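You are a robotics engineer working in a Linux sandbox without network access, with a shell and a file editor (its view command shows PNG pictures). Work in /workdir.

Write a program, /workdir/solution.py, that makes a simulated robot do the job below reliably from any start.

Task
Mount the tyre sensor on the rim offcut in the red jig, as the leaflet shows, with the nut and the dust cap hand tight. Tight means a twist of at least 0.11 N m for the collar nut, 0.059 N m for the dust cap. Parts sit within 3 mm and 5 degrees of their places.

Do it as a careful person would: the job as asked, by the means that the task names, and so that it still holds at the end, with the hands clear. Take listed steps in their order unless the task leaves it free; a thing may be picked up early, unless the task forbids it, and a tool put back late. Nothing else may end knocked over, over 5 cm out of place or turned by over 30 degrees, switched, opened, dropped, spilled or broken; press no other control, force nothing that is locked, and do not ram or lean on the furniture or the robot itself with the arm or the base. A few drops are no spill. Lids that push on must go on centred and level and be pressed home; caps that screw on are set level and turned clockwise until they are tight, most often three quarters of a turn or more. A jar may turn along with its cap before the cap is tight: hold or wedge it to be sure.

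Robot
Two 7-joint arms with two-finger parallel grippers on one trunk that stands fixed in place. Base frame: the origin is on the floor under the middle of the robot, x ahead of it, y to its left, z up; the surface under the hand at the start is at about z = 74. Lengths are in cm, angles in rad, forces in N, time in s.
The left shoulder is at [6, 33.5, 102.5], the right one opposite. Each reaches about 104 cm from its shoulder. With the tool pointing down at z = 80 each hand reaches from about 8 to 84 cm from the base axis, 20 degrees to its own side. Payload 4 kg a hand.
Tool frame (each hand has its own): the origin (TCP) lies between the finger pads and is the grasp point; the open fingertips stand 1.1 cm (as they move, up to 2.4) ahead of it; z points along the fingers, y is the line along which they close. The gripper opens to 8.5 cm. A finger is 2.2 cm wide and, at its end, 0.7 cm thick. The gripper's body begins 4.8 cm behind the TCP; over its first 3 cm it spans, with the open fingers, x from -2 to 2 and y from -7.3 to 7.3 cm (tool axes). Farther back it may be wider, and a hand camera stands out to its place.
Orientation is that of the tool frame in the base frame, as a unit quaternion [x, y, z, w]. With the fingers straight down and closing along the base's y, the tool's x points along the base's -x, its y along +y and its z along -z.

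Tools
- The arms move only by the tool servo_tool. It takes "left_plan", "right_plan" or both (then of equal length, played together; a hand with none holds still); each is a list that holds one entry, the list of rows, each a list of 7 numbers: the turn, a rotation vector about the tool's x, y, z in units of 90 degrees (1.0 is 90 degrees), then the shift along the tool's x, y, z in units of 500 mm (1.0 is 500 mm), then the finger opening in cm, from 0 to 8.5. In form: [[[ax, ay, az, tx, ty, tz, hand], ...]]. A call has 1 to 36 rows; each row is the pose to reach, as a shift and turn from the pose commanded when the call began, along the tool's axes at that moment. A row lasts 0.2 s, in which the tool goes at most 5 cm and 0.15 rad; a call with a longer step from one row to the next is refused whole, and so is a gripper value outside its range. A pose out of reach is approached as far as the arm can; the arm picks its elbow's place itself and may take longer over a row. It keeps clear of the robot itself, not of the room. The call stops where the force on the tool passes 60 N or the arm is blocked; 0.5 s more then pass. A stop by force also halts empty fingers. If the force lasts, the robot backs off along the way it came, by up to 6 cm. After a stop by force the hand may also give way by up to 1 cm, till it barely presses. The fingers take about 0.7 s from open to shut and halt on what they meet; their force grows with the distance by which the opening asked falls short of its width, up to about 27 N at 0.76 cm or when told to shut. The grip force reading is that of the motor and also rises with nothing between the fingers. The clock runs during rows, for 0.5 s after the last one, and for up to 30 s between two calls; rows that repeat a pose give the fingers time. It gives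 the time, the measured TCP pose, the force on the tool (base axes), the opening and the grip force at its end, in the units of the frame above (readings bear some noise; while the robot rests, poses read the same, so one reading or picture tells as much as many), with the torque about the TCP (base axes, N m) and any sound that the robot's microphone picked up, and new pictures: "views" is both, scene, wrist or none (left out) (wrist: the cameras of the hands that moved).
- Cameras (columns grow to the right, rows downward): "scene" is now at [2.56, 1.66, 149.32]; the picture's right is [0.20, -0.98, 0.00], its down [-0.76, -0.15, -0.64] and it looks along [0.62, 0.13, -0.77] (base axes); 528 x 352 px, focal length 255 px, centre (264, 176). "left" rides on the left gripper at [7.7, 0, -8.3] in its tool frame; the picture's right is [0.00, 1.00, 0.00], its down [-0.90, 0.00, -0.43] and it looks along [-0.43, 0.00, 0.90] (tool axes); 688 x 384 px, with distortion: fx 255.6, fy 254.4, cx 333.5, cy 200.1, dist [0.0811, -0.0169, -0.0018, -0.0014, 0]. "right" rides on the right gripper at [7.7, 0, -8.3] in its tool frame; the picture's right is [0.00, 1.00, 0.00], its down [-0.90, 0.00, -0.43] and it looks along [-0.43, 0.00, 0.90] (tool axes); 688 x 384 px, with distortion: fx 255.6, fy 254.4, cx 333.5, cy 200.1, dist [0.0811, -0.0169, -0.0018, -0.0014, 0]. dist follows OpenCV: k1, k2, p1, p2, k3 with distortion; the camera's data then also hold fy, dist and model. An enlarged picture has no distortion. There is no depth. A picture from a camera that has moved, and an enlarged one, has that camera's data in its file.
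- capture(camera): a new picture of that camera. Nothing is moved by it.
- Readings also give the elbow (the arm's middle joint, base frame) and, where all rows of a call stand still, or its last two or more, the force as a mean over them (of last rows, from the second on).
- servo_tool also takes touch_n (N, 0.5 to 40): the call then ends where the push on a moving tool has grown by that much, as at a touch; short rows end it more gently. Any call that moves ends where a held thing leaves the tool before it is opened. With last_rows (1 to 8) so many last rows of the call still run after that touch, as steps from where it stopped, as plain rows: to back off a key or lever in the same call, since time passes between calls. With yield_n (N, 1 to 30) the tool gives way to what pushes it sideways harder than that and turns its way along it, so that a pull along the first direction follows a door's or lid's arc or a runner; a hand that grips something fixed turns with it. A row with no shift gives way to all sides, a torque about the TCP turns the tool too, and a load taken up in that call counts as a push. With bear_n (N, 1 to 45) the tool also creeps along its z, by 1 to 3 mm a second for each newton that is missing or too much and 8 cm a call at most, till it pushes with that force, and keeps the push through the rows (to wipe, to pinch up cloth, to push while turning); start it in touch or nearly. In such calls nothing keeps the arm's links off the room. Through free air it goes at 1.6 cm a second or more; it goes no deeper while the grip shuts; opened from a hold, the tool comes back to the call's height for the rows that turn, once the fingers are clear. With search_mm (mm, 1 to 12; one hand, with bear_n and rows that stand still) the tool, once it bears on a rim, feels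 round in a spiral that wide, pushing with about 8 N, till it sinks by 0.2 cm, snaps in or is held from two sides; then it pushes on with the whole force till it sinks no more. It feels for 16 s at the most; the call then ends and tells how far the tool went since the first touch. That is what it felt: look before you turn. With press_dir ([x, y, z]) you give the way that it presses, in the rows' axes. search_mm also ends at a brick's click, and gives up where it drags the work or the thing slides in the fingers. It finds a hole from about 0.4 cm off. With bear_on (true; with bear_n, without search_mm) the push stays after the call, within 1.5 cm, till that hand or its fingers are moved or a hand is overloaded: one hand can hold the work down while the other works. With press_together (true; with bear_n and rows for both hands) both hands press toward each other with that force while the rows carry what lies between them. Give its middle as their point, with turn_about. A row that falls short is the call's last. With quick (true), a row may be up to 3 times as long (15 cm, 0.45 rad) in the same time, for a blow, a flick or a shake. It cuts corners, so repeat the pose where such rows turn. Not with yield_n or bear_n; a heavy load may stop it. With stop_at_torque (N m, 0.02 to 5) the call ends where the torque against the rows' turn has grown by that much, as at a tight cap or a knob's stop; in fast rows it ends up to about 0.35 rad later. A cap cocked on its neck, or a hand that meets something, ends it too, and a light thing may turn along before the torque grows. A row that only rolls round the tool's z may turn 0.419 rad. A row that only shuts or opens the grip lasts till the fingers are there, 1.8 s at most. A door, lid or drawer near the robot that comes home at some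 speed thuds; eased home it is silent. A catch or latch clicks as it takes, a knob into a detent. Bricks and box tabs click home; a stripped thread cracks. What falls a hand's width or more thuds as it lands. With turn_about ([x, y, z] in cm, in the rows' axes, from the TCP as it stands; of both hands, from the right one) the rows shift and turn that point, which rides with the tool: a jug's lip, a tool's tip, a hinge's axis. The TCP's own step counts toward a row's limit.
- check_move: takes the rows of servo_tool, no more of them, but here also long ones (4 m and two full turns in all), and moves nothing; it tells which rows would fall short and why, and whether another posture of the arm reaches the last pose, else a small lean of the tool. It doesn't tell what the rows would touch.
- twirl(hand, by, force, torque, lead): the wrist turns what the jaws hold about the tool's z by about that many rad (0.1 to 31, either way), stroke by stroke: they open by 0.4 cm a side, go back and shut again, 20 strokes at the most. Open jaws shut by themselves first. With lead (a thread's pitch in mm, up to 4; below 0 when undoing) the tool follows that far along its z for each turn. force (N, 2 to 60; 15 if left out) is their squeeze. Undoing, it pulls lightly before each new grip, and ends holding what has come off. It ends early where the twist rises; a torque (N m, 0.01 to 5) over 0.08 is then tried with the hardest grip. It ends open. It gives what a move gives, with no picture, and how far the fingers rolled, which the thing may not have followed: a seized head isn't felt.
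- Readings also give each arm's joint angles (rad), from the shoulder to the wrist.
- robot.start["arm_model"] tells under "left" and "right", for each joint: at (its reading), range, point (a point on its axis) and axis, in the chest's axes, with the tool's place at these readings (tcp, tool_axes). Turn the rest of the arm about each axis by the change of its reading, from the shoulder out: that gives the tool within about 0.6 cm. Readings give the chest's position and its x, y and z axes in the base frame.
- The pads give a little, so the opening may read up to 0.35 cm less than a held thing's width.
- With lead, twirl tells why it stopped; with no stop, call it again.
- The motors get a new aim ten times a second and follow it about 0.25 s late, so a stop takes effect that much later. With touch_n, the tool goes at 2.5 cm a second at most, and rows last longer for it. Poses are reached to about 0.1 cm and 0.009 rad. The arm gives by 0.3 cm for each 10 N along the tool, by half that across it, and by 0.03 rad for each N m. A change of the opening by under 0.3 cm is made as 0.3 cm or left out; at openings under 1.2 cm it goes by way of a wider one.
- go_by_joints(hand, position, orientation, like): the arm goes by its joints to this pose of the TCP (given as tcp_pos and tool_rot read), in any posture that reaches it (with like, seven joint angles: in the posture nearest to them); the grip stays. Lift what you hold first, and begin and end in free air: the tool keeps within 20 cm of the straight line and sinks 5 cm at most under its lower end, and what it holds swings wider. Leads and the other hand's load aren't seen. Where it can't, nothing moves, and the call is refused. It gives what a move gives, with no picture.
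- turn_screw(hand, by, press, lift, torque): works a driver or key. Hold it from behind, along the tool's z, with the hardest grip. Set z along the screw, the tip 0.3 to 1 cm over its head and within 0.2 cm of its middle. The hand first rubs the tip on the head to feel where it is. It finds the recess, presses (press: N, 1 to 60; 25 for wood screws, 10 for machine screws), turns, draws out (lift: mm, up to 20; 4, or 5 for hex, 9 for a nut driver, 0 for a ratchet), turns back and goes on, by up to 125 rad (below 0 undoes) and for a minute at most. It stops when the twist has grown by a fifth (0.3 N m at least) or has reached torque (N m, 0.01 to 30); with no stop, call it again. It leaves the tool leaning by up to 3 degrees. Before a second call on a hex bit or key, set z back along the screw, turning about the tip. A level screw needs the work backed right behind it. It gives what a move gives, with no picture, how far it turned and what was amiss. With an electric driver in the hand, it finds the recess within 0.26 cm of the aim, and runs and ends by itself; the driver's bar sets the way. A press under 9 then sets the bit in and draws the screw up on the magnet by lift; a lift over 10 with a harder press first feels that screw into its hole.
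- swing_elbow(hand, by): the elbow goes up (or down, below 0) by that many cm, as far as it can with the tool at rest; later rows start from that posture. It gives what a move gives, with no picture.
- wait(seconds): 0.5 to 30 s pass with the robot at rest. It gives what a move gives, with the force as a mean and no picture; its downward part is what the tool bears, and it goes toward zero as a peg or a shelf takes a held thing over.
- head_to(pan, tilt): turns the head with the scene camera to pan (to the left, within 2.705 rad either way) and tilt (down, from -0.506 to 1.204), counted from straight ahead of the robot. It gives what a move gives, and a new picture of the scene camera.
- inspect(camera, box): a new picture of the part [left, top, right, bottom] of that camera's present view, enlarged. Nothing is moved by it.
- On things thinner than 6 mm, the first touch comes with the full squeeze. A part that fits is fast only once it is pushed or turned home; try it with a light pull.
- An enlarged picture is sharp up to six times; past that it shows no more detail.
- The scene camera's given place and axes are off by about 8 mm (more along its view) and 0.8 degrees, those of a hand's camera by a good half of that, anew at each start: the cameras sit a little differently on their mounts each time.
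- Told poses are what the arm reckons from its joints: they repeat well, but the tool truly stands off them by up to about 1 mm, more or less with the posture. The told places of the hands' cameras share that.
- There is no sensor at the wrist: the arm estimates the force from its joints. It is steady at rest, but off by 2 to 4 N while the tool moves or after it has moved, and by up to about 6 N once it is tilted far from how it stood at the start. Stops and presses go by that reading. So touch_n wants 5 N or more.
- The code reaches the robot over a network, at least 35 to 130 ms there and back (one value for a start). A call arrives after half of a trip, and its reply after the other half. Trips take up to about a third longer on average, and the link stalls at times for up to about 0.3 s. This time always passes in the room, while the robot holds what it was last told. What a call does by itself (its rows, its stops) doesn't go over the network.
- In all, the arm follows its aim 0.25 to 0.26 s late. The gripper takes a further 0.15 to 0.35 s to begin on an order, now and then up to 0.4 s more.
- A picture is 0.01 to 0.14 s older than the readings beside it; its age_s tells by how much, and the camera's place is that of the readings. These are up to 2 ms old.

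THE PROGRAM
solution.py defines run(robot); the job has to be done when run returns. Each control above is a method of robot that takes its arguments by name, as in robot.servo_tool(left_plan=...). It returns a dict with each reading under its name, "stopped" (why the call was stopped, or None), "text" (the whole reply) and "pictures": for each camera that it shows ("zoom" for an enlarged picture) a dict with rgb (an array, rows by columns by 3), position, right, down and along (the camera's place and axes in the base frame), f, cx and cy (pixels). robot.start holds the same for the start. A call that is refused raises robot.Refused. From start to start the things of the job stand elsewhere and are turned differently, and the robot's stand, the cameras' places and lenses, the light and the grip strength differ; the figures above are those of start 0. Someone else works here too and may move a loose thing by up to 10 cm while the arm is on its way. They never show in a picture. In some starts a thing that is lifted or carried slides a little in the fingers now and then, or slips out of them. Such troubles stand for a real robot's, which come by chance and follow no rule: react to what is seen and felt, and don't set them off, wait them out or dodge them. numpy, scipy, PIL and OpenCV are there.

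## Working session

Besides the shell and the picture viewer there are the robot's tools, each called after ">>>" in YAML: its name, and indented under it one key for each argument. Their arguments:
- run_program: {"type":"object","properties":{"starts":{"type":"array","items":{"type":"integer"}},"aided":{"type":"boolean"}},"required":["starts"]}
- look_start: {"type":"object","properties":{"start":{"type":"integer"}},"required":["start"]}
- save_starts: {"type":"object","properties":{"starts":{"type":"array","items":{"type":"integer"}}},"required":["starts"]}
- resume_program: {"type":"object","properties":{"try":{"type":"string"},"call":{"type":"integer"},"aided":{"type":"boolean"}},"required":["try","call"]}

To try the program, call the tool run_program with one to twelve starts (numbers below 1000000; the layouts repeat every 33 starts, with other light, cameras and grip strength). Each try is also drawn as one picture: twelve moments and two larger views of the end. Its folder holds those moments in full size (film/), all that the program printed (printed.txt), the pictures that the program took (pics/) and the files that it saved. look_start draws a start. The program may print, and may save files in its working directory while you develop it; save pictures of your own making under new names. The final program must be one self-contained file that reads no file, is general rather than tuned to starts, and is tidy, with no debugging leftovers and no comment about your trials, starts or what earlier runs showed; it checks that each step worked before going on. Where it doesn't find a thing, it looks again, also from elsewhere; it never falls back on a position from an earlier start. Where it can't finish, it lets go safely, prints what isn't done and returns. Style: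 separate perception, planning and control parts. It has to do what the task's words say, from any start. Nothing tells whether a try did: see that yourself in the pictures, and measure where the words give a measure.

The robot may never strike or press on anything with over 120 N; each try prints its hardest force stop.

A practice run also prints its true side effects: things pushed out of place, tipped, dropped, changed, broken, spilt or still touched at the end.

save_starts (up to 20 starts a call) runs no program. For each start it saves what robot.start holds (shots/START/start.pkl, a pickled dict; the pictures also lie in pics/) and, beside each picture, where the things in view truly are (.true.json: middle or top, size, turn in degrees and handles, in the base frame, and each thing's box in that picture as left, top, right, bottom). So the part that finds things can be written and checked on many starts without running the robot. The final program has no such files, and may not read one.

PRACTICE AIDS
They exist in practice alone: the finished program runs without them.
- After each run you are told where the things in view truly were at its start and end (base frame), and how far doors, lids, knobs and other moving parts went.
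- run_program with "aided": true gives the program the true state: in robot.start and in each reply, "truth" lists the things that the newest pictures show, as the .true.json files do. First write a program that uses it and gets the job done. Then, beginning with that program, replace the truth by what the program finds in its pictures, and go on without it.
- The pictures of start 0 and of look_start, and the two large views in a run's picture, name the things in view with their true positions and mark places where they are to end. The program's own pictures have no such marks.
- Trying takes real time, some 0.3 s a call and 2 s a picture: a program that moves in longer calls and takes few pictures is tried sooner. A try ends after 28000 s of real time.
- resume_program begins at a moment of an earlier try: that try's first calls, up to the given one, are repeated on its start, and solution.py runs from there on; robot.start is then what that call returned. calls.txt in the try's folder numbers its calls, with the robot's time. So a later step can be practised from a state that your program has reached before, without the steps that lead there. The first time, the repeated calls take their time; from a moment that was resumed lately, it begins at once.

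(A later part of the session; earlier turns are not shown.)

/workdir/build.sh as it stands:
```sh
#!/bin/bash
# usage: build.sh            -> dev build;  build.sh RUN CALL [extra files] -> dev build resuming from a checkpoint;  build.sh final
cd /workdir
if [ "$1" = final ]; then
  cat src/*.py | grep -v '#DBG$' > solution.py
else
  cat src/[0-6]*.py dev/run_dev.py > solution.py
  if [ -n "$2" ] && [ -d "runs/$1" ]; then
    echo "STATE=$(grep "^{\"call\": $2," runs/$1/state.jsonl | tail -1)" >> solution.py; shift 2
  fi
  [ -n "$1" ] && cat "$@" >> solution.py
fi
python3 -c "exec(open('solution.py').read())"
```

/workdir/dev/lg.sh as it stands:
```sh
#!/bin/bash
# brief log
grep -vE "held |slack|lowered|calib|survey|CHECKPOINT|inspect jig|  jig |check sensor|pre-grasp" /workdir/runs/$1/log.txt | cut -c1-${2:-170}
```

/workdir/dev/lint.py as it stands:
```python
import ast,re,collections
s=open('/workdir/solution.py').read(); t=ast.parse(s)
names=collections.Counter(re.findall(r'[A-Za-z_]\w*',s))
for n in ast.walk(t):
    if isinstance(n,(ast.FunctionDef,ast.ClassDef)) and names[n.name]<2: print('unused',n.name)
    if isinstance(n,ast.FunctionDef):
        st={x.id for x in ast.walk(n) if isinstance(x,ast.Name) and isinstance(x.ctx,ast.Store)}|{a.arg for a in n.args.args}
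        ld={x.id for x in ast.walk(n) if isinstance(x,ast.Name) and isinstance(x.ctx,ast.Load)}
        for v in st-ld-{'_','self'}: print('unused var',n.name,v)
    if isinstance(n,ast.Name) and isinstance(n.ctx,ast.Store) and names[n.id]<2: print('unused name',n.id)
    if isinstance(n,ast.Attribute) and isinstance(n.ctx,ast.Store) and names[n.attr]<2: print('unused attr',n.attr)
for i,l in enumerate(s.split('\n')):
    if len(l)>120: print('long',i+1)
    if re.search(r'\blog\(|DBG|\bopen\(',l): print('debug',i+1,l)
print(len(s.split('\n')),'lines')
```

```bash
cd /workdir && ./build.sh final && python3 dev/lint.py; wc -l src/*.py solution.py; awk 'length>120' solution.py | head
```

```text
long 427
debug 516         self.tone = cv2.GaussianBlur(np.log(self.rgb + 25.0), (0, 0), 1.0)
debug 517         red, green, blue = cv2.split(cv2.GaussianBlur(np.log(self.rgb + 8.0), (0, 0), 1.0))
debug 561             tone = cv2.GaussianBlur(np.log(small + 25.0), (0, 0), 0.7)
long 1720
1878 lines
   198 src/10_geometry.py
   264 src/20_models.py
   478 src/30_perception.py
   348 src/40_planning.py
    99 src/50_control.py
   514 src/60_job.py
     4 src/70_run.py
  1877 solution.py
  3782 total
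               seat=JIG_DECK + SENSOR_COLLAR, fallen=(UPSIDE_DOWN,), topples=(turn(X, 0.8), turn(X, 1.1), turn(X, 1.25)))
            self.arm.move(*(raised(target @ inverse(load.held), height) for height in (3.0, 1.5)), step=1.0, settle=True)
```

```bash
cd /workdir && dev/lg.sh 067_start174 200 | head -120
```

```text
  1 STEP move the right arm aside None
 21 STEP find the jig None
 26   flat sensor [(212, 0.81, array([59.942, 29.088,  0.146,  0.   , -0.002,  1.568]))]
 26 taking sensor 0 [59.94  29.086 75.089  0.     0.     1.568] [59.94  29.086 78.838  0.    -0.     1.568]
 30   gripped 1.44 [ 0.002  0.002 -0.006 -0.     0.    -0.004] [-1.1  0.1  2.2]
 31 placing sensor 0.23 [61.438 12.635 80.643  0.    -0.     1.071]
 40   part above its seat by -0.02 [0.024 0.024]
 48 STEP fit the sensor None
 52   flat grommet [(149, 0.77, array([68.008, -6.925,  0.781,  0.001, -0.002,  0.   ]))]
 52 taking grommet 0 [68.007 -6.925 75.871  0.     0.     0.   ] [67.603 -6.459 77.984 -0.227 -0.196  2.285]
 56   gripped 1.84 [ 0.001 -0.051  0.025  0.002  0.002 -0.003] [-2.3 -0.4  3.3]
 57 placing grommet 1.12 [61.761 13.234 82.179 -0.265  0.145  1.07 ]
 65   part above its seat by -0.08 [ 0.037 -0.028]
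 73   check grommet 0.74 [-0.055 -0.062  5.04  -0.013  0.014  0.857]
 73 STEP fit the grommet None
 77   flat rim [(353, 0.94, array([70.413, 31.08 ,  0.854,  0.002,  0.005, -1.575]))]
 77 taking rim 0 [70.415 31.075 75.942 -0.    -0.    -1.575] [70.825 31.073 77.29   0.    -0.     1.566]
 82   gripped 5.6 [-0.028 -0.013  0.044 -0.003  0.     0.003] [-1.8 -1.   2.2]
 83 placing rim 0.23 [61.814 12.526 81.723  0.001  0.002  1.063]
 92   part above its seat by 0.44 [ 0.044 -0.012]
 95   part above its seat by 0.45 [ 0.034 -0.022]
 98   part above its seat by 0.44 [ 0.044 -0.022]
101   part above its seat by 0.46 [ 0.004 -0.002]
104   part above its seat by 0.43 [ 0.004 -0.012]
107   part above its seat by 0.47 [ 0.004 -0.012]
110   part above its seat by 0.46 [-0.036 -0.012]
113   part above its seat by 0.44 [-0.026 -0.022]
116   part above its seat by 0.45 [-0.036 -0.002]
117 placing rim 0.23 [61.706 12.462 81.709  0.001  0.002  1.067]
126   part above its seat by 0.44 [0.045 0.03 ]
129   part above its seat by 0.47 [ 0.025 -0.02 ]
132   part above its seat by 0.46 [0.025 0.   ]
135   part above its seat by 0.46 [-0.015  0.01 ]
138   part above its seat by 0.48 [ 0.135 -0.08 ]
141   part above its seat by 0.48 [0.005 0.03 ]
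144   part above its seat by 0.45 [ 0.085 -0.04 ]
147   part above its seat by 0.46 [ 0.075 -0.05 ]
150   part above its seat by 0.46 [-0.035  0.   ]
151 placing rim 0.23 [61.625 12.46  81.703  0.001 -0.     1.069]
160   part above its seat by 0.25 [ 0.041 -0.038]
168   check rim 0.89 [ 0.079 -0.071  5.399 -0.021 -0.003  0.003]
168 STEP fit the rim None
172   flat collar nut [(184, 0.77, array([ 62.936, -13.932,   0.474,   0.   ,   0.014,   0.029]))]
172 taking collar nut 0 [ 62.949 -13.932  75.564   0.      0.      0.029] [ 62.746 -13.603  78.723  -0.17   -0.105   2.124]
176   gripped 1.41 [ 0.015 -0.021  0.017  0.001  0.001  0.001] [-0.8  0.1  2.5]
177 placing collar nut 0.79 [61.023 12.813 84.615 -0.105 -0.171  2.588]
186   part above its seat by 0.06 [ 0.109 -0.04 ]
191   twirl None [ 0.04  -0.04   0.277]
194   twirl None [-0.079 -0.06   0.287]
196   twirl None [-0.024 -0.047  0.147]
198   twirl the twist at the wrist rose to the torque asked for [0.019 0.02  0.027]
204   snug [1.56, 1.48, 1.44, 1.52, 1.6]
212   check collar nut 0.75 [ 0.009  0.006  5.862  0.001 -0.007 -3.098]
212   check rim 0.88 [ 0.034  0.012  5.392 -0.008 -0.002 -0.011]
212 STEP tighten the collar nut None
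216   flat dust cap [(68, 0.64, array([54.011,  2.415,  0.029, -0.039, -0.056, -0.   ]))]
216   leaning dust cap [(68, 0.64, array([54.011,  2.415,  0.029, -0.039, -0.056, -0.   ])), (68, 0.64, array([54.011,  2.415,  0.029, -0.039, -0.056, -0.   ]))]
217 taking dust cap 0 [53.968  2.446 75.089  0.     0.     0.001] [53.837  2.596 77.979 -0.076 -0.066  2.286]
221   gripped 1.27 [-0.053 -0.011  0.015 -0.002  0.002  0.003] [-1.8  0.3  2.3]
222 placing dust cap 0.84 [61.209 12.759 86.188 -0.063 -0.08   2.492]
231   part above its seat by -0.01 [0.057 0.025]
236   twirl None [ 0.024 -0.072  0.239]
238   twirl the twist at the wrist rose to the torque asked for [0.079 0.071 0.079]
243   snug [1.27, 1.27, 1.27, 1.27]
251   check dust cap 0.88 [ 0.028  0.004  8.051 -0.002  0.011  2.285]
251   check rim 0.86 [ 0.057  0.021  5.386 -0.009  0.001 -0.009]
251 STEP tighten the dust cap None
251 STEP put the jig back None
```

```bash
cd /workdir && cat src/60_job.py
```

```text
# ======================================================================================
# Looking: moves the hand's camera about and keeps the scene up to date.
# ======================================================================================

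TILES = [(u, v, u + 268, v + 150) for v in (0, 126) for u in (0, 210, 420)]
SEARCH = [(0, 0), (1, 0), (-1, 0), (0, 1), (0, -1), (0.8, 0.8), (-0.8, -0.8), (0.8, -0.8), (-0.8, 0.8)]


class Scout:
    def __init__(self, arm, eye, planner):
        self.arm, self.eye, self.planner, self.scene = arm, eye, planner, planner.scene

    def travel(self, goal):
        """Up to a height that clears everything, across, and down to the goal."""
        height = self.scene.level + self.scene.TRAVEL
        way = [raised(p, height - p[2, 3]) for p in (self.arm.aim, goal) if p[2, 3] < height - 0.2]
        self.arm.move(*way, goal, settle=True)

    def overviews(self):
        """Views of the whole board, from one station after another."""
        for station in self.planner.stations(self.eye.mount):
            self.travel(station)
            view = self.eye.whole()
            if self.eye.balance(view):
                self.scene.add_board(blue_ground(view, self.scene.level))
                yield view

    def get_bearings(self):
        """Find the jig, learn the camera's mount and the board's height from it, and note where the parts lie."""
        scene = self.scene
        for whole in self.overviews():
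            found = sightings(whole, JIG, scene.level, scene.in_work_area)
            if found and found[0][0] > SEEN:
                tiles = [self.eye.zoom(box) for box in TILES]
                if self.calibrate(found[0][1]):
                    break
        else:
            raise Trouble("the jig is nowhere to be seen")
        scene.board = None
        scene.add_board(blue_ground(whole, scene.level))
        clutter = pegs_and_holders(whole, scene.level)
        scene.clutter = clutter[scene.beyond_board(clutter) < -1.0]
        for part in (RIM, SENSOR, GROMMET, NUT, CAP):
            found = self.candidates(part, whole, tiles, part.flat_tilts[:1])
            log("survey", part.name, [(round(s, 2), p[:3, 3]) for s, p in found[:3]])  #DBG
            if found and found[0][0] > SEEN:
                scene.loose[part] = found[0][1]
        if GROMMET in scene.loose:  # it hides its peg
            scene.clutter = np.vstack([scene.clutter, apply(scene.loose[GROMMET], polygon(0.7, -0.2, 12))])

    def calibrate(self, guess):
        """View the jig from all round to fit the camera's mount; tells whether that worked."""
        middle, views, places = apply(guess, (0, 0, 2.5)), [], []
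        self.arm.opening = 5.0
        for roll, pitch in ((0.0, 0.45), (-1.3, 0.2), (-2.4, -0.3), (1.3, 0.0), (2.4, -0.35)):
            self.travel(self.planner.around(middle, roll, pitch))
            view = self.eye.look(np.vstack([apply(guess, JIG.shape.corners), apply(self.arm.pose, (0, 0, 2))]), 1.5)
            found = sightings(view, JIG, self.scene.level, near(middle, 2.4))
            log("calib view", [round(s, 2) for s, _ in found])  #DBG
            if found and found[0][0] > SEEN:
                views.append(view)
                places.append(found[0][1])
        if len(views) < 4:
            return False
        score, jig = self.eye.calibrate(views, facing_front(views, places))
        log("calibrated", round(score, 2), six_of(inverse(self.eye.told_mount) @ self.eye.mount), six_of(jig))  #DBG
        self.scene.jig, self.scene.level = jig, jig[2, 3]
        return score > SEEN

    # ---- Loose parts ----

    def candidates(self, part, whole, tiles, tilts):
        """What looks like the part in an overview, as (score, pose): the best first, and each spot only once."""
        scene, distinct = self.scene, []
        others = scene.bodies(but=(part,))
        found = [item for view in (tiles if part.small else [whole])
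                 for item in sightings(view, part, scene.level, scene.in_work_area, tilts, others)]
        for score, place in best_first(found):
            if score > GLIMPSED and all(part.apart(place, other) > 2.0 for _, other in distinct):
                distinct.append((score, place))
        return distinct

    def close_look(self, part, middle, radius):
        """The best (score, pose) for a loose part whose middle is within this radius of a point."""
        scene, views = self.scene, []
        floors = scene.floors(middle)
        for aside in (-6.0, 6.0):
            self.travel(self.planner.overhead(self.eye.mount, middle, 25.5, aside))
            views.append(self.eye.look([(*middle[:2], floor) for floor in floors], radius + 0.8 * part.radius))
        return resting_pose(views, part, floors, near(middle, radius), scene.bodies(but=(part,)))

    def spots(self, part):
        """Where to look, and how far around: where the part was last, then wherever the board shows its like."""
        scene = self.scene
        if part in scene.loose:
            yield apply(scene.loose.pop(part), part.middle), 2.4
        for count, whole in enumerate(self.overviews()):
            tiles = [self.eye.zoom(box) for box in TILES] if part.small else []
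            for _, guess in self.candidates(part, whole, tiles, part.flat_tilts)[:2]:
                log("candidate", part.name, round(_, 2), six_of(guess))  #DBG
                yield apply(guess, part.middle), 2.4
            if count % 3 == 0:
                yield scene.jig[:3, 3], 9.0

    def find(self, part):
        """Measure where a loose part lies. A doubtful sighting is accepted only when other spots show no better."""
        best = (0.0, None)
        for count, (middle, radius) in enumerate(self.spots(part)):
            found = self.close_look(part, middle, radius)
            if found[0] > SEEN and radius > 3:
                found = self.close_look(part, apply(found[1], part.middle), 2.4)
            best = best_first([found, best])[0]
            if best[0] > SEEN + max(0.2 - 0.02 * count, 0.1):
                place = self.scene.loose[part] = best[1]
                if best is found and self.scene.by_jig(place[:3, 3]):
                    self.track_jig([(part.shape, place)])
                return place
        raise Trouble(f"the {part.name} is nowhere to be seen")

    # ---- The jig ----

    def track_jig(self, others=()):
        """Fit the jig, with all that sits on it, to a view from here; tells whether it is still about there."""
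        scene, thing = self.scene, assembly(self.scene.seated)
        view = self.eye.look(apply(scene.jig, thing.shape.corners), 0.5)
        score, jig = refine([view], thing, scene.jig, (0.2, 0.2, 0.01, 0, 0, 0.02), others, reaches=(12, 6, 3))
        log("  jig", round(score, 2), six_of(inverse(scene.jig) @ jig))  #DBG
        there = score > SEEN + 0.15
        if there:
            scene.jig = raised(jig, scene.level - jig[2, 3])
        return there

    def find_jig(self):
        """Look all over the board for the jig, which has been pushed aside but not turned round."""
        scene, thing = self.scene, assembly(self.scene.seated)
        for whole in self.overviews():
            found = sightings(whole, thing, scene.level, scene.in_work_area)
            log("find jig", [(round(s, 2), six_of(p)) for s, p in found[:1]])  #DBG
            if found and found[0][0] > SEEN + 0.1:
                place = turned_like(found[0][1], scene.jig)
                scene.jig = upright((*place[:2, 3], scene.level), heading(place))
                return
        raise Trouble("the jig is nowhere to be seen")

    def view_jig(self):
        """Views of the jig and of the stem from two sides, with the jig's pose fitted to them."""
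        scene = self.scene
        for _ in range(3):
            wide, close = [], []
            for roll in (-0.9, 0.9):
                self.travel(self.planner.around(apply(scene.jig, (0, 0, 5.0)), roll, 0.0, 11.5))
                wide.append(self.eye.look(apply(scene.jig, JIG.shape.corners), 0.3))
                close.append(self.eye.look(apply(scene.jig, [(0, 0, 4.5), (0, 0, 9.7)]), 1.2))
            score, jig = refine_widely(wide, JIG, scene.jig, (0.1, 0.1, 0.01, 0, 0, 0.02), scene.bodies(but=(JIG,)))
            log("  inspect jig", round(score, 2), six_of(inverse(scene.jig) @ jig))  #DBG
            if score > SEEN - 0.15 * (RIM in scene.seated):
                scene.jig = raised(jig, scene.level - jig[2, 3])
                return wide, close
            self.find_jig()
        raise Trouble("the jig can't be made out")

    def inspect_jig(self, part):
        """Measure how this part, the sensor and the rim sit on the jig; tells whether the part shows there."""
        scene, scores = self.scene, {}
        wide, close = self.view_jig()
        for member, inner in reversed(scene.seated.items()):
            if member is part or not member.small:
                spread = (0.1, 0.1, 0.15 if member is part else 0.01, 0.02, 0.02, 0.35 if member is NUT else 0.01)
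                scores[member], place = refine_widely(wide if member is RIM else wide + close, member,
                                                      scene.jig @ inner, spread, scene.bodies(but=(member,)))
                if scores[member] > SEEN:
                    scene.seated[member] = inverse(scene.jig) @ place
                log("  check", member.name, round(scores[member], 2), six_of(inverse(scene.jig) @ place))  #DBG
        return scores[part] > SEEN + 0.1


# ======================================================================================
# Handling: takes, carries, sets down and tightens.
# ======================================================================================


@dataclass
class Load:
    """What the fingers hold."""

    part: Part
    grip: Grip
    held: np.ndarray  # its pose in the tool frame


class Handler:
    def __init__(self, scout):
        self.scout, self.arm, self.eye = scout, scout.arm, scout.eye
        self.planner, self.scene = scout.planner, scout.scene
        self.load = None
        self.doubted = []  # the parts that could not be made out in the fingers, once for each time
        self.missed = None  # where a part last failed to show from close by; if it is found there again, it is there

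    def lower(self, tool, force=7.0):
        """Feel down to a pose; gives the height left to go. A stop with nothing in the way is tried again."""
        for _ in range(3):
            before = self.arm.pose[2, 3]
            if self.arm.feel(tool, force) or before - self.arm.pose[2, 3] < 0.1 or self.arm.force[2] > force:
                break
        log("  lowered", round(self.arm.pose[2, 3] - tool[2, 3], 2), self.arm.force)  #DBG
        return self.arm.pose[2, 3] - tool[2, 3]

    def take_hold(self, tool, grip, name):
        """From just above, bring the open fingers down round a thing and shut them on it."""
        if self.lower(tool) > 0.2:
            raise Trouble(f"the fingers met something on the way to the {name}")
        self.arm.grip(grip.shut)
        log("  gripped", self.arm.width, six_of(inverse(tool) @ self.arm.pose), self.arm.force)  #DBG
        if not -0.3 - grip.give < self.arm.width - grip.width < 0.5 or np.linalg.norm(self.arm.force[:2]) > 10:
            raise Trouble(f"the fingers did not close on the {name}")

    def let_go(self, opening):
        self.load = None
        self.arm.grip(opening)
        back = self.arm.aim @ shift(z=-2.0 * (abs(self.arm.aim[2, 1]) > 0.3))
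        self.arm.move(back, raised(back, 3.0), step=1.0)

    def slide_jig(self, goal):
        arm, scene = self.arm, self.scene
        grip, grasp = self.planner.sliding(goal)
        log("slide jig", six_of(inverse(scene.jig) @ goal), grip, arm.reach.coordinates(scene.jig @ grasp))  #DBG
        arm.opening = grip.opening
        self.scout.travel(raised(scene.jig @ grasp, 3.0))
        if self.scout.track_jig():
            self.take_hold(scene.jig @ grasp, grip, JIG.name)
            arm.feel(goal @ grasp, 25.0, step=0.25)
            scene.jig = upright((*(arm.pose @ inverse(grasp))[:2, 3], scene.level), heading(goal))
            self.let_go(grip.opening)
        if not self.scout.track_jig():
            self.scout.find_jig()

    def pick_up(self, part, grip, grasp):
        arm, place = self.arm, self.scene.loose[part]
        log("taking", part.name, part.grips.index(grip), six_of(place), arm.reach.coordinates(place @ grasp))  #DBG
        arm.opening = grip.opening
        self.scout.travel(raised(place @ grasp, 4.0 if part is SENSOR else 3.0))
        view = self.eye.look(apply(place, part.shape.corners), 0.8)
        score, seen = refine([view], part, place, (0.15, 0.15, 0.01, 0, 0, 0.03), self.scene.bodies(but=(part,)),
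                             reaches=(12, 6, 3))
        log("  pre-grasp", round(score, 2), six_of(inverse(place) @ seen))  #DBG
        if score < SEEN:
            if self.missed is None or part.apart(place, self.missed) > 0.3:
                self.missed = place
                raise Trouble(f"the {part.name} is no longer where it was")
            seen = place
        self.take_hold(seen @ grasp, grip, part.name)
        held = inverse(arm.pose) @ seen
        self.load = Load(part, grip, shift(y=-apply(held, grip.point)[1]) @ held)
        del self.scene.loose[part]
        arm.move(raised(arm.aim, 2.5), step=0.5)

    def sight_load(self):
        """Measure anew how the part lies in the fingers; tells whether it could be made out."""
        load = self.load
        view = self.eye.look(apply(self.arm.pose @ load.held, load.part.shape.corners), 0.7)
        score, held = held_pose(view, load.part, load.grip, load.held)
        if score < SEEN and self.arm.width < load.grip.width / 3:
            raise Dropped(f"the {load.part.name} is not in the fingers")
        if score < SEEN + 0.1:
            sagged = sagged_pose(view, load.part, load.grip, load.held)
            log("    sagged", round(sagged[0], 2), apply(sagged[1], load.grip.point) - apply(load.held, load.grip.point), six_of(sagged[1] @ inverse(load.held))[3:])  #DBG
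            score, held = sagged if sagged[0] > SEEN + 0.2 else (score, held)
        if score > SEEN:
            load.held = held
        return score > SEEN

    def check_load(self):
        """Give up a part that can't be made out in the fingers, unless that keeps happening with a sound grip."""
        part, grip = self.load.part, self.load.grip
        if not self.sight_load():
            self.doubted.append(part)
            sound = abs(self.arm.width - grip.width) < 0.2 < self.arm.width - grip.shut
            if self.doubted.count(part) < 3 or not sound:
                raise Trouble(f"the {part.name} lies awry in the fingers")

    def sight_jig(self):
        return self.scout.track_jig([(self.load.part.shape, self.arm.pose @ self.load.held)])

    def bring_over(self, inner):
        """Hold the part just over the jig, to go to this pose in its frame; tells whether the jig is still there."""
        arm, scene, load = self.arm, self.scene, self.load
        part = load.part

        def hover():
            return raised(scene.jig @ inner @ inverse(load.held), part.entry + 0.5 - part.seat)

        height = max(scene.level + scene.TRAVEL, hover()[2, 3] + 1.5)
        lookout = raised(hover(), height - hover()[2, 3])
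        if part is RIM:
            lookout = lookout @ shift(y=11.0 * np.sign((arm.reach.shoulder - lookout[:3, 3]) @ lookout[:3, 1]))
        self.scout.travel(lookout)
        self.check_load()
        if not self.sight_jig():
            return False
        if part is RIM:
            self.scout.travel(raised(hover(), height - hover()[2, 3]))
        for _ in range(3):
            before = hover()
            arm.move(raised(before, 1.0), before, step=1.5, settle=True)
            self.check_load()
            if part is not RIM and not self.sight_jig():
                return False
            if distance(before, hover()) < 0.1:
                break
        arm.move(hover(), settle=True)
        return True

    def work_in(self, goal, reach):
        """Lower the part till it rests, and where it catches try again around there; gives the height left to go."""
        arm = self.arm
        for count, (along, across) in enumerate(SEARCH):
            aim = shift(*reach * (along * np.cross(Z, goal[:3, 1]) + across * goal[:3, 1])) @ goal
            if count:
                arm.move(raised(arm.aim, 0.5), raised(aim, arm.aim[2, 3] + 0.5 - aim[2, 3]), step=0.3, settle=True)
            left = self.lower(raised(aim, -0.5)) - 0.5
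            log("  part above its seat by", round(left, 2), (arm.pose - goal)[:2, 3])  #DBG
            if left < 0.25:
                break
        return left

    def set_on_jig(self):
        """Put what the fingers hold into its place; tells whether it could be let go there."""
        scene, load = self.scene, self.load
        part = load.part
        for reach in (0.1, 0.17, 0.1, 0.3):
            plan = self.planner.placing(part, load.grip, load.held)
            if plan is None:
                break
            log("placing", part.name, round(plan[0], 2), self.arm.reach.coordinates(plan[1] @ inverse(load.held)))  #DBG
            inner = inverse(scene.jig) @ plan[1]
            if not self.bring_over(inner):
                self.scout.find_jig()
                continue
            goal = scene.jig @ inner @ inverse(load.held)
            left = self.work_in(goal, reach)
            if left < 0.25 or part.small and left < part.entry - part.seat - 0.5:
                scene.seated[part] = inner
                self.let_go(load.grip.opening)
                return True
            self.arm.move(raised(self.arm.aim, part.entry + 0.5 - part.seat - left), step=0.5)
        return False

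    def put_down(self):
        """Lay what the fingers hold on a bare spot of the board."""
        load = self.load
        target = self.planner.laying(load.part, load.grip, load.held)
        log("parking", load.part.name, six_of(target), self.arm.reach.coordinates(target @ inverse(load.held)))  #DBG
        self.scout.travel(raised(target @ inverse(load.held), 4.5))
        if self.sight_load():
            self.arm.move(*(raised(target @ inverse(load.held), height) for height in (3.0, 1.5)), step=1.0, settle=True)
        self.lower(raised(target @ inverse(load.held), -0.6))
        self.scene.loose[load.part] = target
        self.let_go(load.grip.opening)

    def tighten(self, part):
        arm, scene, thread, grip = self.arm, self.scene, THREADS[part], part.grips[0]
        axis = scene.seat(part)[:3, 3]
        height = max(scene.seated[part][2, 3], thread.home)

        def tool(roll=0.0):
            return shift(*axis[:2], scene.level + height) @ grasp_on(grip, arm.reach.easy_yaw(axis) + roll, 0.0)

        arm.opening = grip.opening
        self.scout.travel(raised(tool(), 2.0))
        if self.lower(tool()) > 0.2:
            raise Trouble(f"the fingers met something on the way to the {part.name}")
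        for _ in range(6):
            tight = arm.twirl(4 * np.pi, thread)
            log("  twirl", arm.stopped, six_of(inverse(tool()) @ arm.pose)[:3])  #DBG
            height = thread.home if tight else max(height - thread.lead / 5, thread.home)
            arm.move(tool(), settle=True)
            if tight:
                break
        else:
            raise Trouble(f"the {part.name} does not get tight")
        arm.grip(0.0)
        widths = [arm.width]
        for roll in np.arange(0.2, thread.snug + 0.1, 0.2):
            arm.move(tool(-roll))
            widths.append(arm.width)
            if arm.width > min(widths) + 0.1:
                break
        log("  snug", widths)  #DBG
        scene.seated[part][2, 3] = thread.home
        self.let_go(grip.opening)


# ======================================================================================
# The job.
# ======================================================================================


class Job:
    TRIES = 16

    def __init__(self, robot):
        self.robot = robot
        self.arm = Arm(robot, "left")
        self.eye = Eye(robot, self.arm)
        self.scene = Scene(TABLE + BOARD_THICKNESS)
        self.planner = Planner(self.arm.reach, self.scene)
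        self.scout = Scout(self.arm, self.eye, self.planner)
        self.handler = Handler(self.scout)
        self.drawn = np.zeros(3)  # how far the jig has been slid to get it within reach or out of the way
        self.misses = 0  # how often in a row the fingers have failed to take a part

    def make_room(self):
        """The left arm does the work, so the right one goes aside."""
        right = Arm(self.robot, "right")
        start = right.aim
        right.play([shift(-1.6 * k, -3.4 * k, 0.4 * k) @ start @ turn(Z, 0.1 * k) for k in range(1, 6)])
        return True

    def survey(self):
        with contextlib.suppress(Trouble):
            self.arm.unfold(next(self.planner.stations(self.eye.mount)))
        self.scout.get_bearings()
        return True

    def slide_jig(self, goal):
        before = self.scene.jig
        self.handler.slide_jig(goal)
        if distance(self.scene.jig, goal) < distance(before, goal):
            self.drawn += (self.scene.jig - before)[:3, 3]

    def fetch(self, part, place):
        """Take a loose part to its place on the jig; tells whether it got there or was only made easier to take."""
        handler = self.handler
        can_slide = self.scene.by_jig(place[:3, 3]) and np.linalg.norm(self.drawn) < 10
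        plan = None if can_slide and self.misses >= 3 else self.planner.taking(part, place)
        if plan is None:
            if not can_slide:
                raise Trouble(f"there is no way to take the {part.name}")
            self.misses = 0
            self.slide_jig(self.planner.jig_aside(part, place))
            return False
        self.misses += 1
        handler.pick_up(part, *plan)
        self.misses = 0
        if lean(place) < FALLEN and handler.set_on_jig():
            return True
        handler.put_down()
        return False

    def mount(self, part):
        """One try at getting a part into its place and making it fast; tells whether it is."""
        scene, handler = self.scene, self.handler
        if self.planner.shortfall(scene.jig, 0.25).any():
            self.slide_jig(self.planner.jig_slid(self.planner.shortfall(scene.jig, 0.9)))
            return False
        if part in scene.seated:
            scene.loose[part] = scene.jig @ scene.seated.pop(part)
        place = self.scout.find(part)
        if scene.in_place(part, place):
            scene.seated[part] = inverse(scene.jig) @ scene.loose.pop(part)
        elif not self.fetch(part, place):
            return False
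        if part in THREADS:
            handler.tighten(part)
        if not (self.scout.inspect_jig(part) and scene.in_place(part, scene.jig @ scene.seated[part])):
            raise Trouble(f"the {part.name} does not sit in its place")
        if part in THREADS and scene.seated[part][2, 3] > THREADS[part].home + 0.25:
            raise Trouble(f"the {part.name} is not screwed home")
        return True

    def put_jig_back(self):
        if np.linalg.norm(self.drawn) > 4.0:
            self.slide_jig(shift(*-self.drawn) @ self.scene.jig)
        return np.linalg.norm(self.drawn) <= 4.0

    def free_hand(self, trouble):
        """After a step went wrong: lay down what is still held, open the fingers and lift them clear."""
        arm, handler = self.arm, self.handler
        if handler.load and not isinstance(trouble, Dropped):
                handler.put_down()
        if handler.load:
            self.scene.loose[handler.load.part] = arm.pose @ handler.load.held
        with contextlib.suppress(Trouble):
            handler.let_go(arm.width + 1.0)

    def persist(self, step):
        """Do a step till it tells that it is done; gives what stood in its way if it never does."""
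        trouble = "it took too many tries"
        for _ in range(self.TRIES):
            try:
                if step():
                    return None
            except Exception as mishap:  # whatever went wrong, the hand is freed before the next try
                log("TROUBLE", repr(mishap), self.arm.width, self.arm.pose[:3, 3])  #DBG
                trouble = str(mishap)
                self.free_hand(mishap)
        return trouble

    def do(self):
        steps = {"move the right arm aside": self.make_room, "find the jig": self.survey}
        for part in ORDER:
            steps[f"{'tighten' if part in THREADS else 'fit'} the {part.name}"] = functools.partial(self.mount, part)
        steps["put the jig back"] = self.put_jig_back
        steps = self.remaining(steps)  #DBG
        for done, step in enumerate(steps.values()):
            trouble = self.persist(step)
            log("STEP", list(steps)[done], trouble)  #DBG
            if trouble:
                print(f"Stopped, as {trouble}. Not done: {', '.join(list(steps)[done:])}.")
                break
        with contextlib.suppress(Trouble):
            self.scout.travel(raised(self.arm.aim, 8.0))
```

```bash
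cd /workdir && for s in 180 182; do dev/lg.sh 067_start$s 200 | grep -v flat | head -70; echo; done
```

```text
  1 STEP move the right arm aside None
 21 STEP find the jig None
 26 taking sensor 0 [60.024 28.97  75.117  0.     0.     1.572] [60.024 28.97  78.865  0.     0.     1.572]
 30   gripped 1.44 [-0.023  0.013 -0.03  -0.003 -0.    -0.002] [-0.1 -0.3  0.2]
 31 placing sensor 0.06 [60.432 13.393 80.695 -0.001  0.003  1.794]
 36     sagged 0.56 [-0.126  0.009  0.835] [-0.015  0.214  0.011]
 39   part above its seat by 1.81 [-0.018  0.042]
 42   part above its seat by 1.39 [ 0.002 -0.138]
 45   part above its seat by 1.41 [-0.008 -0.008]
 48   part above its seat by 1.36 [-0.008 -0.048]
 51   part above its seat by 1.35 [-0.008 -0.068]
 54   part above its seat by 1.36 [-0.008 -0.048]
 57   part above its seat by 1.31 [ 0.032 -0.078]
 60   part above its seat by 1.27 [ 0.042 -0.128]
 63   part above its seat by 1.27 [ 0.062 -0.108]
 64 placing sensor 0.07 [60.288 14.048 80.91  -0.152 -0.031  1.77 ]
 73   part above its seat by 0.51 [-0.036 -0.001]
 76   part above its seat by 0.38 [ 0.004 -0.041]
 79   part above its seat by 0.43 [-0.036 -0.011]
 82   part above its seat by 0.51 [-0.096  0.039]
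 85   part above its seat by 0.43 [-0.006  0.009]
 88   part above its seat by 0.38 [-0.026 -0.021]
 91   part above its seat by 0.38 [-0.006 -0.011]
 94   part above its seat by 0.39 [0.064 0.019]
 97   part above its seat by 0.38 [-0.016  0.019]
 98 placing sensor 0.07 [60.316 13.761 81.552 -0.113 -0.037  1.77 ]
107   part above its seat by 0.13 [0.016 0.026]
115 STEP fit the sensor None
119 taking grommet 0 [68.018 -6.981 75.959  0.     0.     0.   ] [67.614 -6.516 78.072 -0.227 -0.196  2.285]
123   gripped 1.82 [-0.007  0.036  0.018 -0.001 -0.002 -0.   ] [-0.1 -0.1  1.2]
124 placing grommet 0.97 [60.347 14.164 82.211 -0.291 -0.064  1.788]
133   part above its seat by 0.01 [-0.    -0.032]
141   check grommet 0.77 [-0.007  0.093  5.032 -0.006  0.016  0.857]
141 STEP fit the grommet None
145 taking rim 0 [70.518 30.985 76.008 -0.    -0.    -1.572] [70.928 30.984 77.356  0.    -0.     1.57 ]
150   gripped 5.55 [-0.003  0.012  0.013  0.003  0.     0.002] [-0.4 -0.1 -0.6]
151 placing rim 0.07 [60.895 13.592 81.782  0.001 -0.003  1.786]
152 TROUBLE Dropped('a part slipped out of the fingers') 0.11 [66.28 26.56 89.54]
158   leaning rim [(0, 0.0, array([  0.   ,   0.   , -75.117,   0.   ,   0.   ,   0.   ])), (-261, 0.05, array([68.956, 26.311,  0.961,  0.055, -0.032,  1.154]))]
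160 candidate rim 0.79 [71.047 31.114 75.329  0.007  0.027 -1.595]
164 taking rim 0 [70.851 30.695 76.002 -0.    -0.    -1.603] [71.261 30.682 77.35   0.    -0.     1.539]
169   gripped 5.55 [-0.019  0.056 -0.011  0.     0.006  0.002] [0.3 0.2 0.3]
170 placing rim 0.07 [60.895 13.608 81.806 -0.006 -0.001  1.786]
179   part above its seat by 0.48 [-0.003 -0.043]
182   part above its seat by 0.46 [ 0.027 -0.053]
185   part above its seat by 0.02 [-0.013  0.047]
193   check rim 0.88 [-0.03   0.074  5.314 -0.022 -0.001  0.002]
193 STEP fit the rim None
197 taking collar nut 0 [ 62.995 -14.     75.511   0.      0.     -0.   ] [ 62.801 -13.665  78.67   -0.173  -0.1     2.094]
201   gripped 1.41 [ 0.018  0.021  0.027  0.002 -0.004 -0.002] [-0.4 -0.6  0.8]
202 placing collar nut 0.8 [60.169 13.661 84.633 -0.075 -0.181  2.742]
203    !! heard: thud
203 TROUBLE Dropped('a part slipped out of the fingers') 0.0 [60.33 11.87 89.61]
209   leaning collar nut [(0, 0.0, array([  0.   ,   0.   , -75.117,   0.   ,   0.   ,   0.   ])), (0, -0.3, array([59.452, 11.801, -2.824,  0.   ,  0.   ,  0.301]))]
217 candidate collar nut 0.89 [61.153  4.632 74.822 -0.004  0.006  0.809]
222 taking collar nut 0 [61.116  4.643 75.117  0.     0.     0.873] [61.182  4.461 78.305  0.094  0.034  1.92 ]
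226   gripped 1.41 [ 0.015  0.017  0.03   0.001 -0.     0.003] [0.  0.7 1.1]
227 placing collar nut 0.81 [60.7   13.464 84.654  0.031  0.096  2.832]
239   part above its seat by 0.03 [-0.054  0.014]
244   twirl None [-0.106 -0.075  0.205]
247   twirl None [-0.224  0.057  0.155]
250   twirl the twist at the wrist rose to the torque asked for [-0.075  0.07   0.115]
255   snug [1.44, 1.44, 1.48, 1.6]
263   check collar nut 0.78 [-0.045  0.073  5.746 -0.002 -0.011 -2.57 ]
263   check rim 0.86 [-0.076  0.089  5.313 -0.014  0.003 -0.001]
263 STEP tighten the collar nut None
268 taking dust cap 0 [50.145 20.42  75.117  0.     0.     0.   ] [49.977 20.528 78.006 -0.054 -0.084  2.57 ]
272   gripped 1.29 [ 0.015 -0.01  -0.052  0.001  0.002 -0.001] [-0.9  0.   0.1]
273 placing dust cap 0.94 [60.37  13.611 86.289 -0.048 -0.09   2.643]
282   part above its seat by -0.02 [-0.046  0.017]

  1 STEP move the right arm aside None
 21 STEP find the jig None
 26 taking sensor 0 [60.022 28.967 75.116  0.     0.     1.572] [60.022 28.967 78.864  0.     0.     1.572]
 30   gripped 1.44 [-0.008 -0.033 -0.042 -0.001 -0.001  0.004] [-0.8 -0.3  1.6]
 31 placing sensor 0.11 [60.017 11.873 80.707  0.001  0.001  1.524]
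 40   part above its seat by 0.04 [ 0.064 -0.021]
 48 STEP fit the sensor None
 52 taking grommet 0 [68.001 -7.049 75.933  0.     0.     0.   ] [67.597 -6.583 78.046 -0.227 -0.196  2.285]
 56   gripped 1.84 [-0.    -0.047  0.077  0.003  0.001  0.001] [-0.9 -0.4  1.3]
 57 placing grommet 0.98 [59.984 12.414 82.155 -0.301  0.011  1.526]
 66   part above its seat by 0.0 [0.046 0.046]
 74   check grommet 0.77 [-0.045  0.082  5.049  0.003  0.007 -2.285]
 74 STEP fit the grommet None
 78 taking rim 0 [70.489 30.972 75.976  0.     0.    -1.57 ] [70.899 30.973 77.324 -0.    -0.     4.714]
 83   gripped 5.56 [ 0.02  -0.008  0.032 -0.     0.003  0.001] [-0.9  0.   1.3]
 84 placing rim 0.11 [59.535 11.805 81.762 -0.003  0.     1.526]
 96   part above its seat by 1.16 [ 0.065 -0.05 ]
 99   part above its seat by 1.16 [ 0.035 -0.1  ]
102   part above its seat by 1.17 [-0.025  0.04 ]
105   part above its seat by 1.22 [-0.075  0.02 ]
108   part above its seat by 1.1 [ 0.125 -0.02 ]
111   part above its seat by 1.19 [-0.095 -0.08 ]
114   part above its seat by 1.18 [0.065 0.18 ]
117   part above its seat by 1.16 [ 0.035 -0.17 ]
120   part above its seat by 1.18 [-0.095  0.05 ]
121 placing rim 0.1 [59.425 11.86  82.077 -0.016 -0.005  1.534]
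130   part above its seat by 1.15 [ 0.094 -0.033]
133   part above its seat by 1.16 [ 0.004 -0.113]
136   part above its seat by 1.19 [-0.016  0.147]
139   part above its seat by 1.19 [-0.156 -0.023]
142   part above its seat by 0.55 [0.194 0.057]
144   part above its seat by 1.21 [-0.236 -0.163]
147   part above its seat by 0.29 [0.174 0.117]
150   part above its seat by 0.25 [0.184 0.037]
158   check rim 0.91 [-0.066  0.009  5.404 -0.022  0.01   0.003]
158 STEP fit the rim None
162 taking collar nut 0 [ 62.992 -14.08   75.651   0.      0.     -0.013] [ 62.802 -13.742  78.81   -0.174  -0.098   2.082]
166   gripped 1.4 [ 0.014  0.14  -0.106 -0.002 -0.001  0.008] [1.7 1.  0.7]
167 placing collar nut 0.8 [59.688 12.062 84.761 -0.123 -0.157  2.475]
176   part above its seat by 2.6 [-0.025 -0.155]
179   part above its seat by 0.08 [0.095 0.055]
184   twirl None [-0.044 -0.062  0.224]
187   twirl None [-0.045  0.01   0.234]
190   twirl None [-0.175 -0.06   0.194]
193   twirl the twist at the wrist rose to the torque asked for [-0.003  0.019 -0.026]
200   snug [1.6, 1.52, 1.4, 1.44, 1.48, 1.56]
208   check collar nut 0.77 [-0.027  0.027  5.802 -0.007 -0.    -0.69 ]
208   check rim 0.89 [-0.021  0.055  5.396 -0.012  0.007 -0.002]
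208 STEP tighten the collar nut None
213 taking dust cap 0 [53.31  13.946 75.116  0.     0.    -0.   ] [53.118 14.002 78.005 -0.028 -0.096  2.856]
217   gripped 1.28 [ 0.005  0.009 -0.003 -0.002 -0.001 -0.   ] [-1.  -0.2  1.1]
218 placing dust cap 0.88 [59.751 11.937 86.239 -0.047 -0.087  2.668]
227   part above its seat by -0.01 [0.057 0.118]
232   twirl None [-0.027 -0.086  0.215]
234   twirl the twist at the wrist rose to the torque asked for [ 0.037 -0.08   0.125]
239   snug [1.28, 1.28, 1.28, 1.28]
247   check dust cap 0.88 [-0.048  0.034  8.08  -0.009  0.004 -1.714]
247   check rim 0.89 [-0.031  0.053  5.402 -0.015  0.011 -0.001]
247 STEP tighten the dust cap None
247 STEP put the jig back None
```

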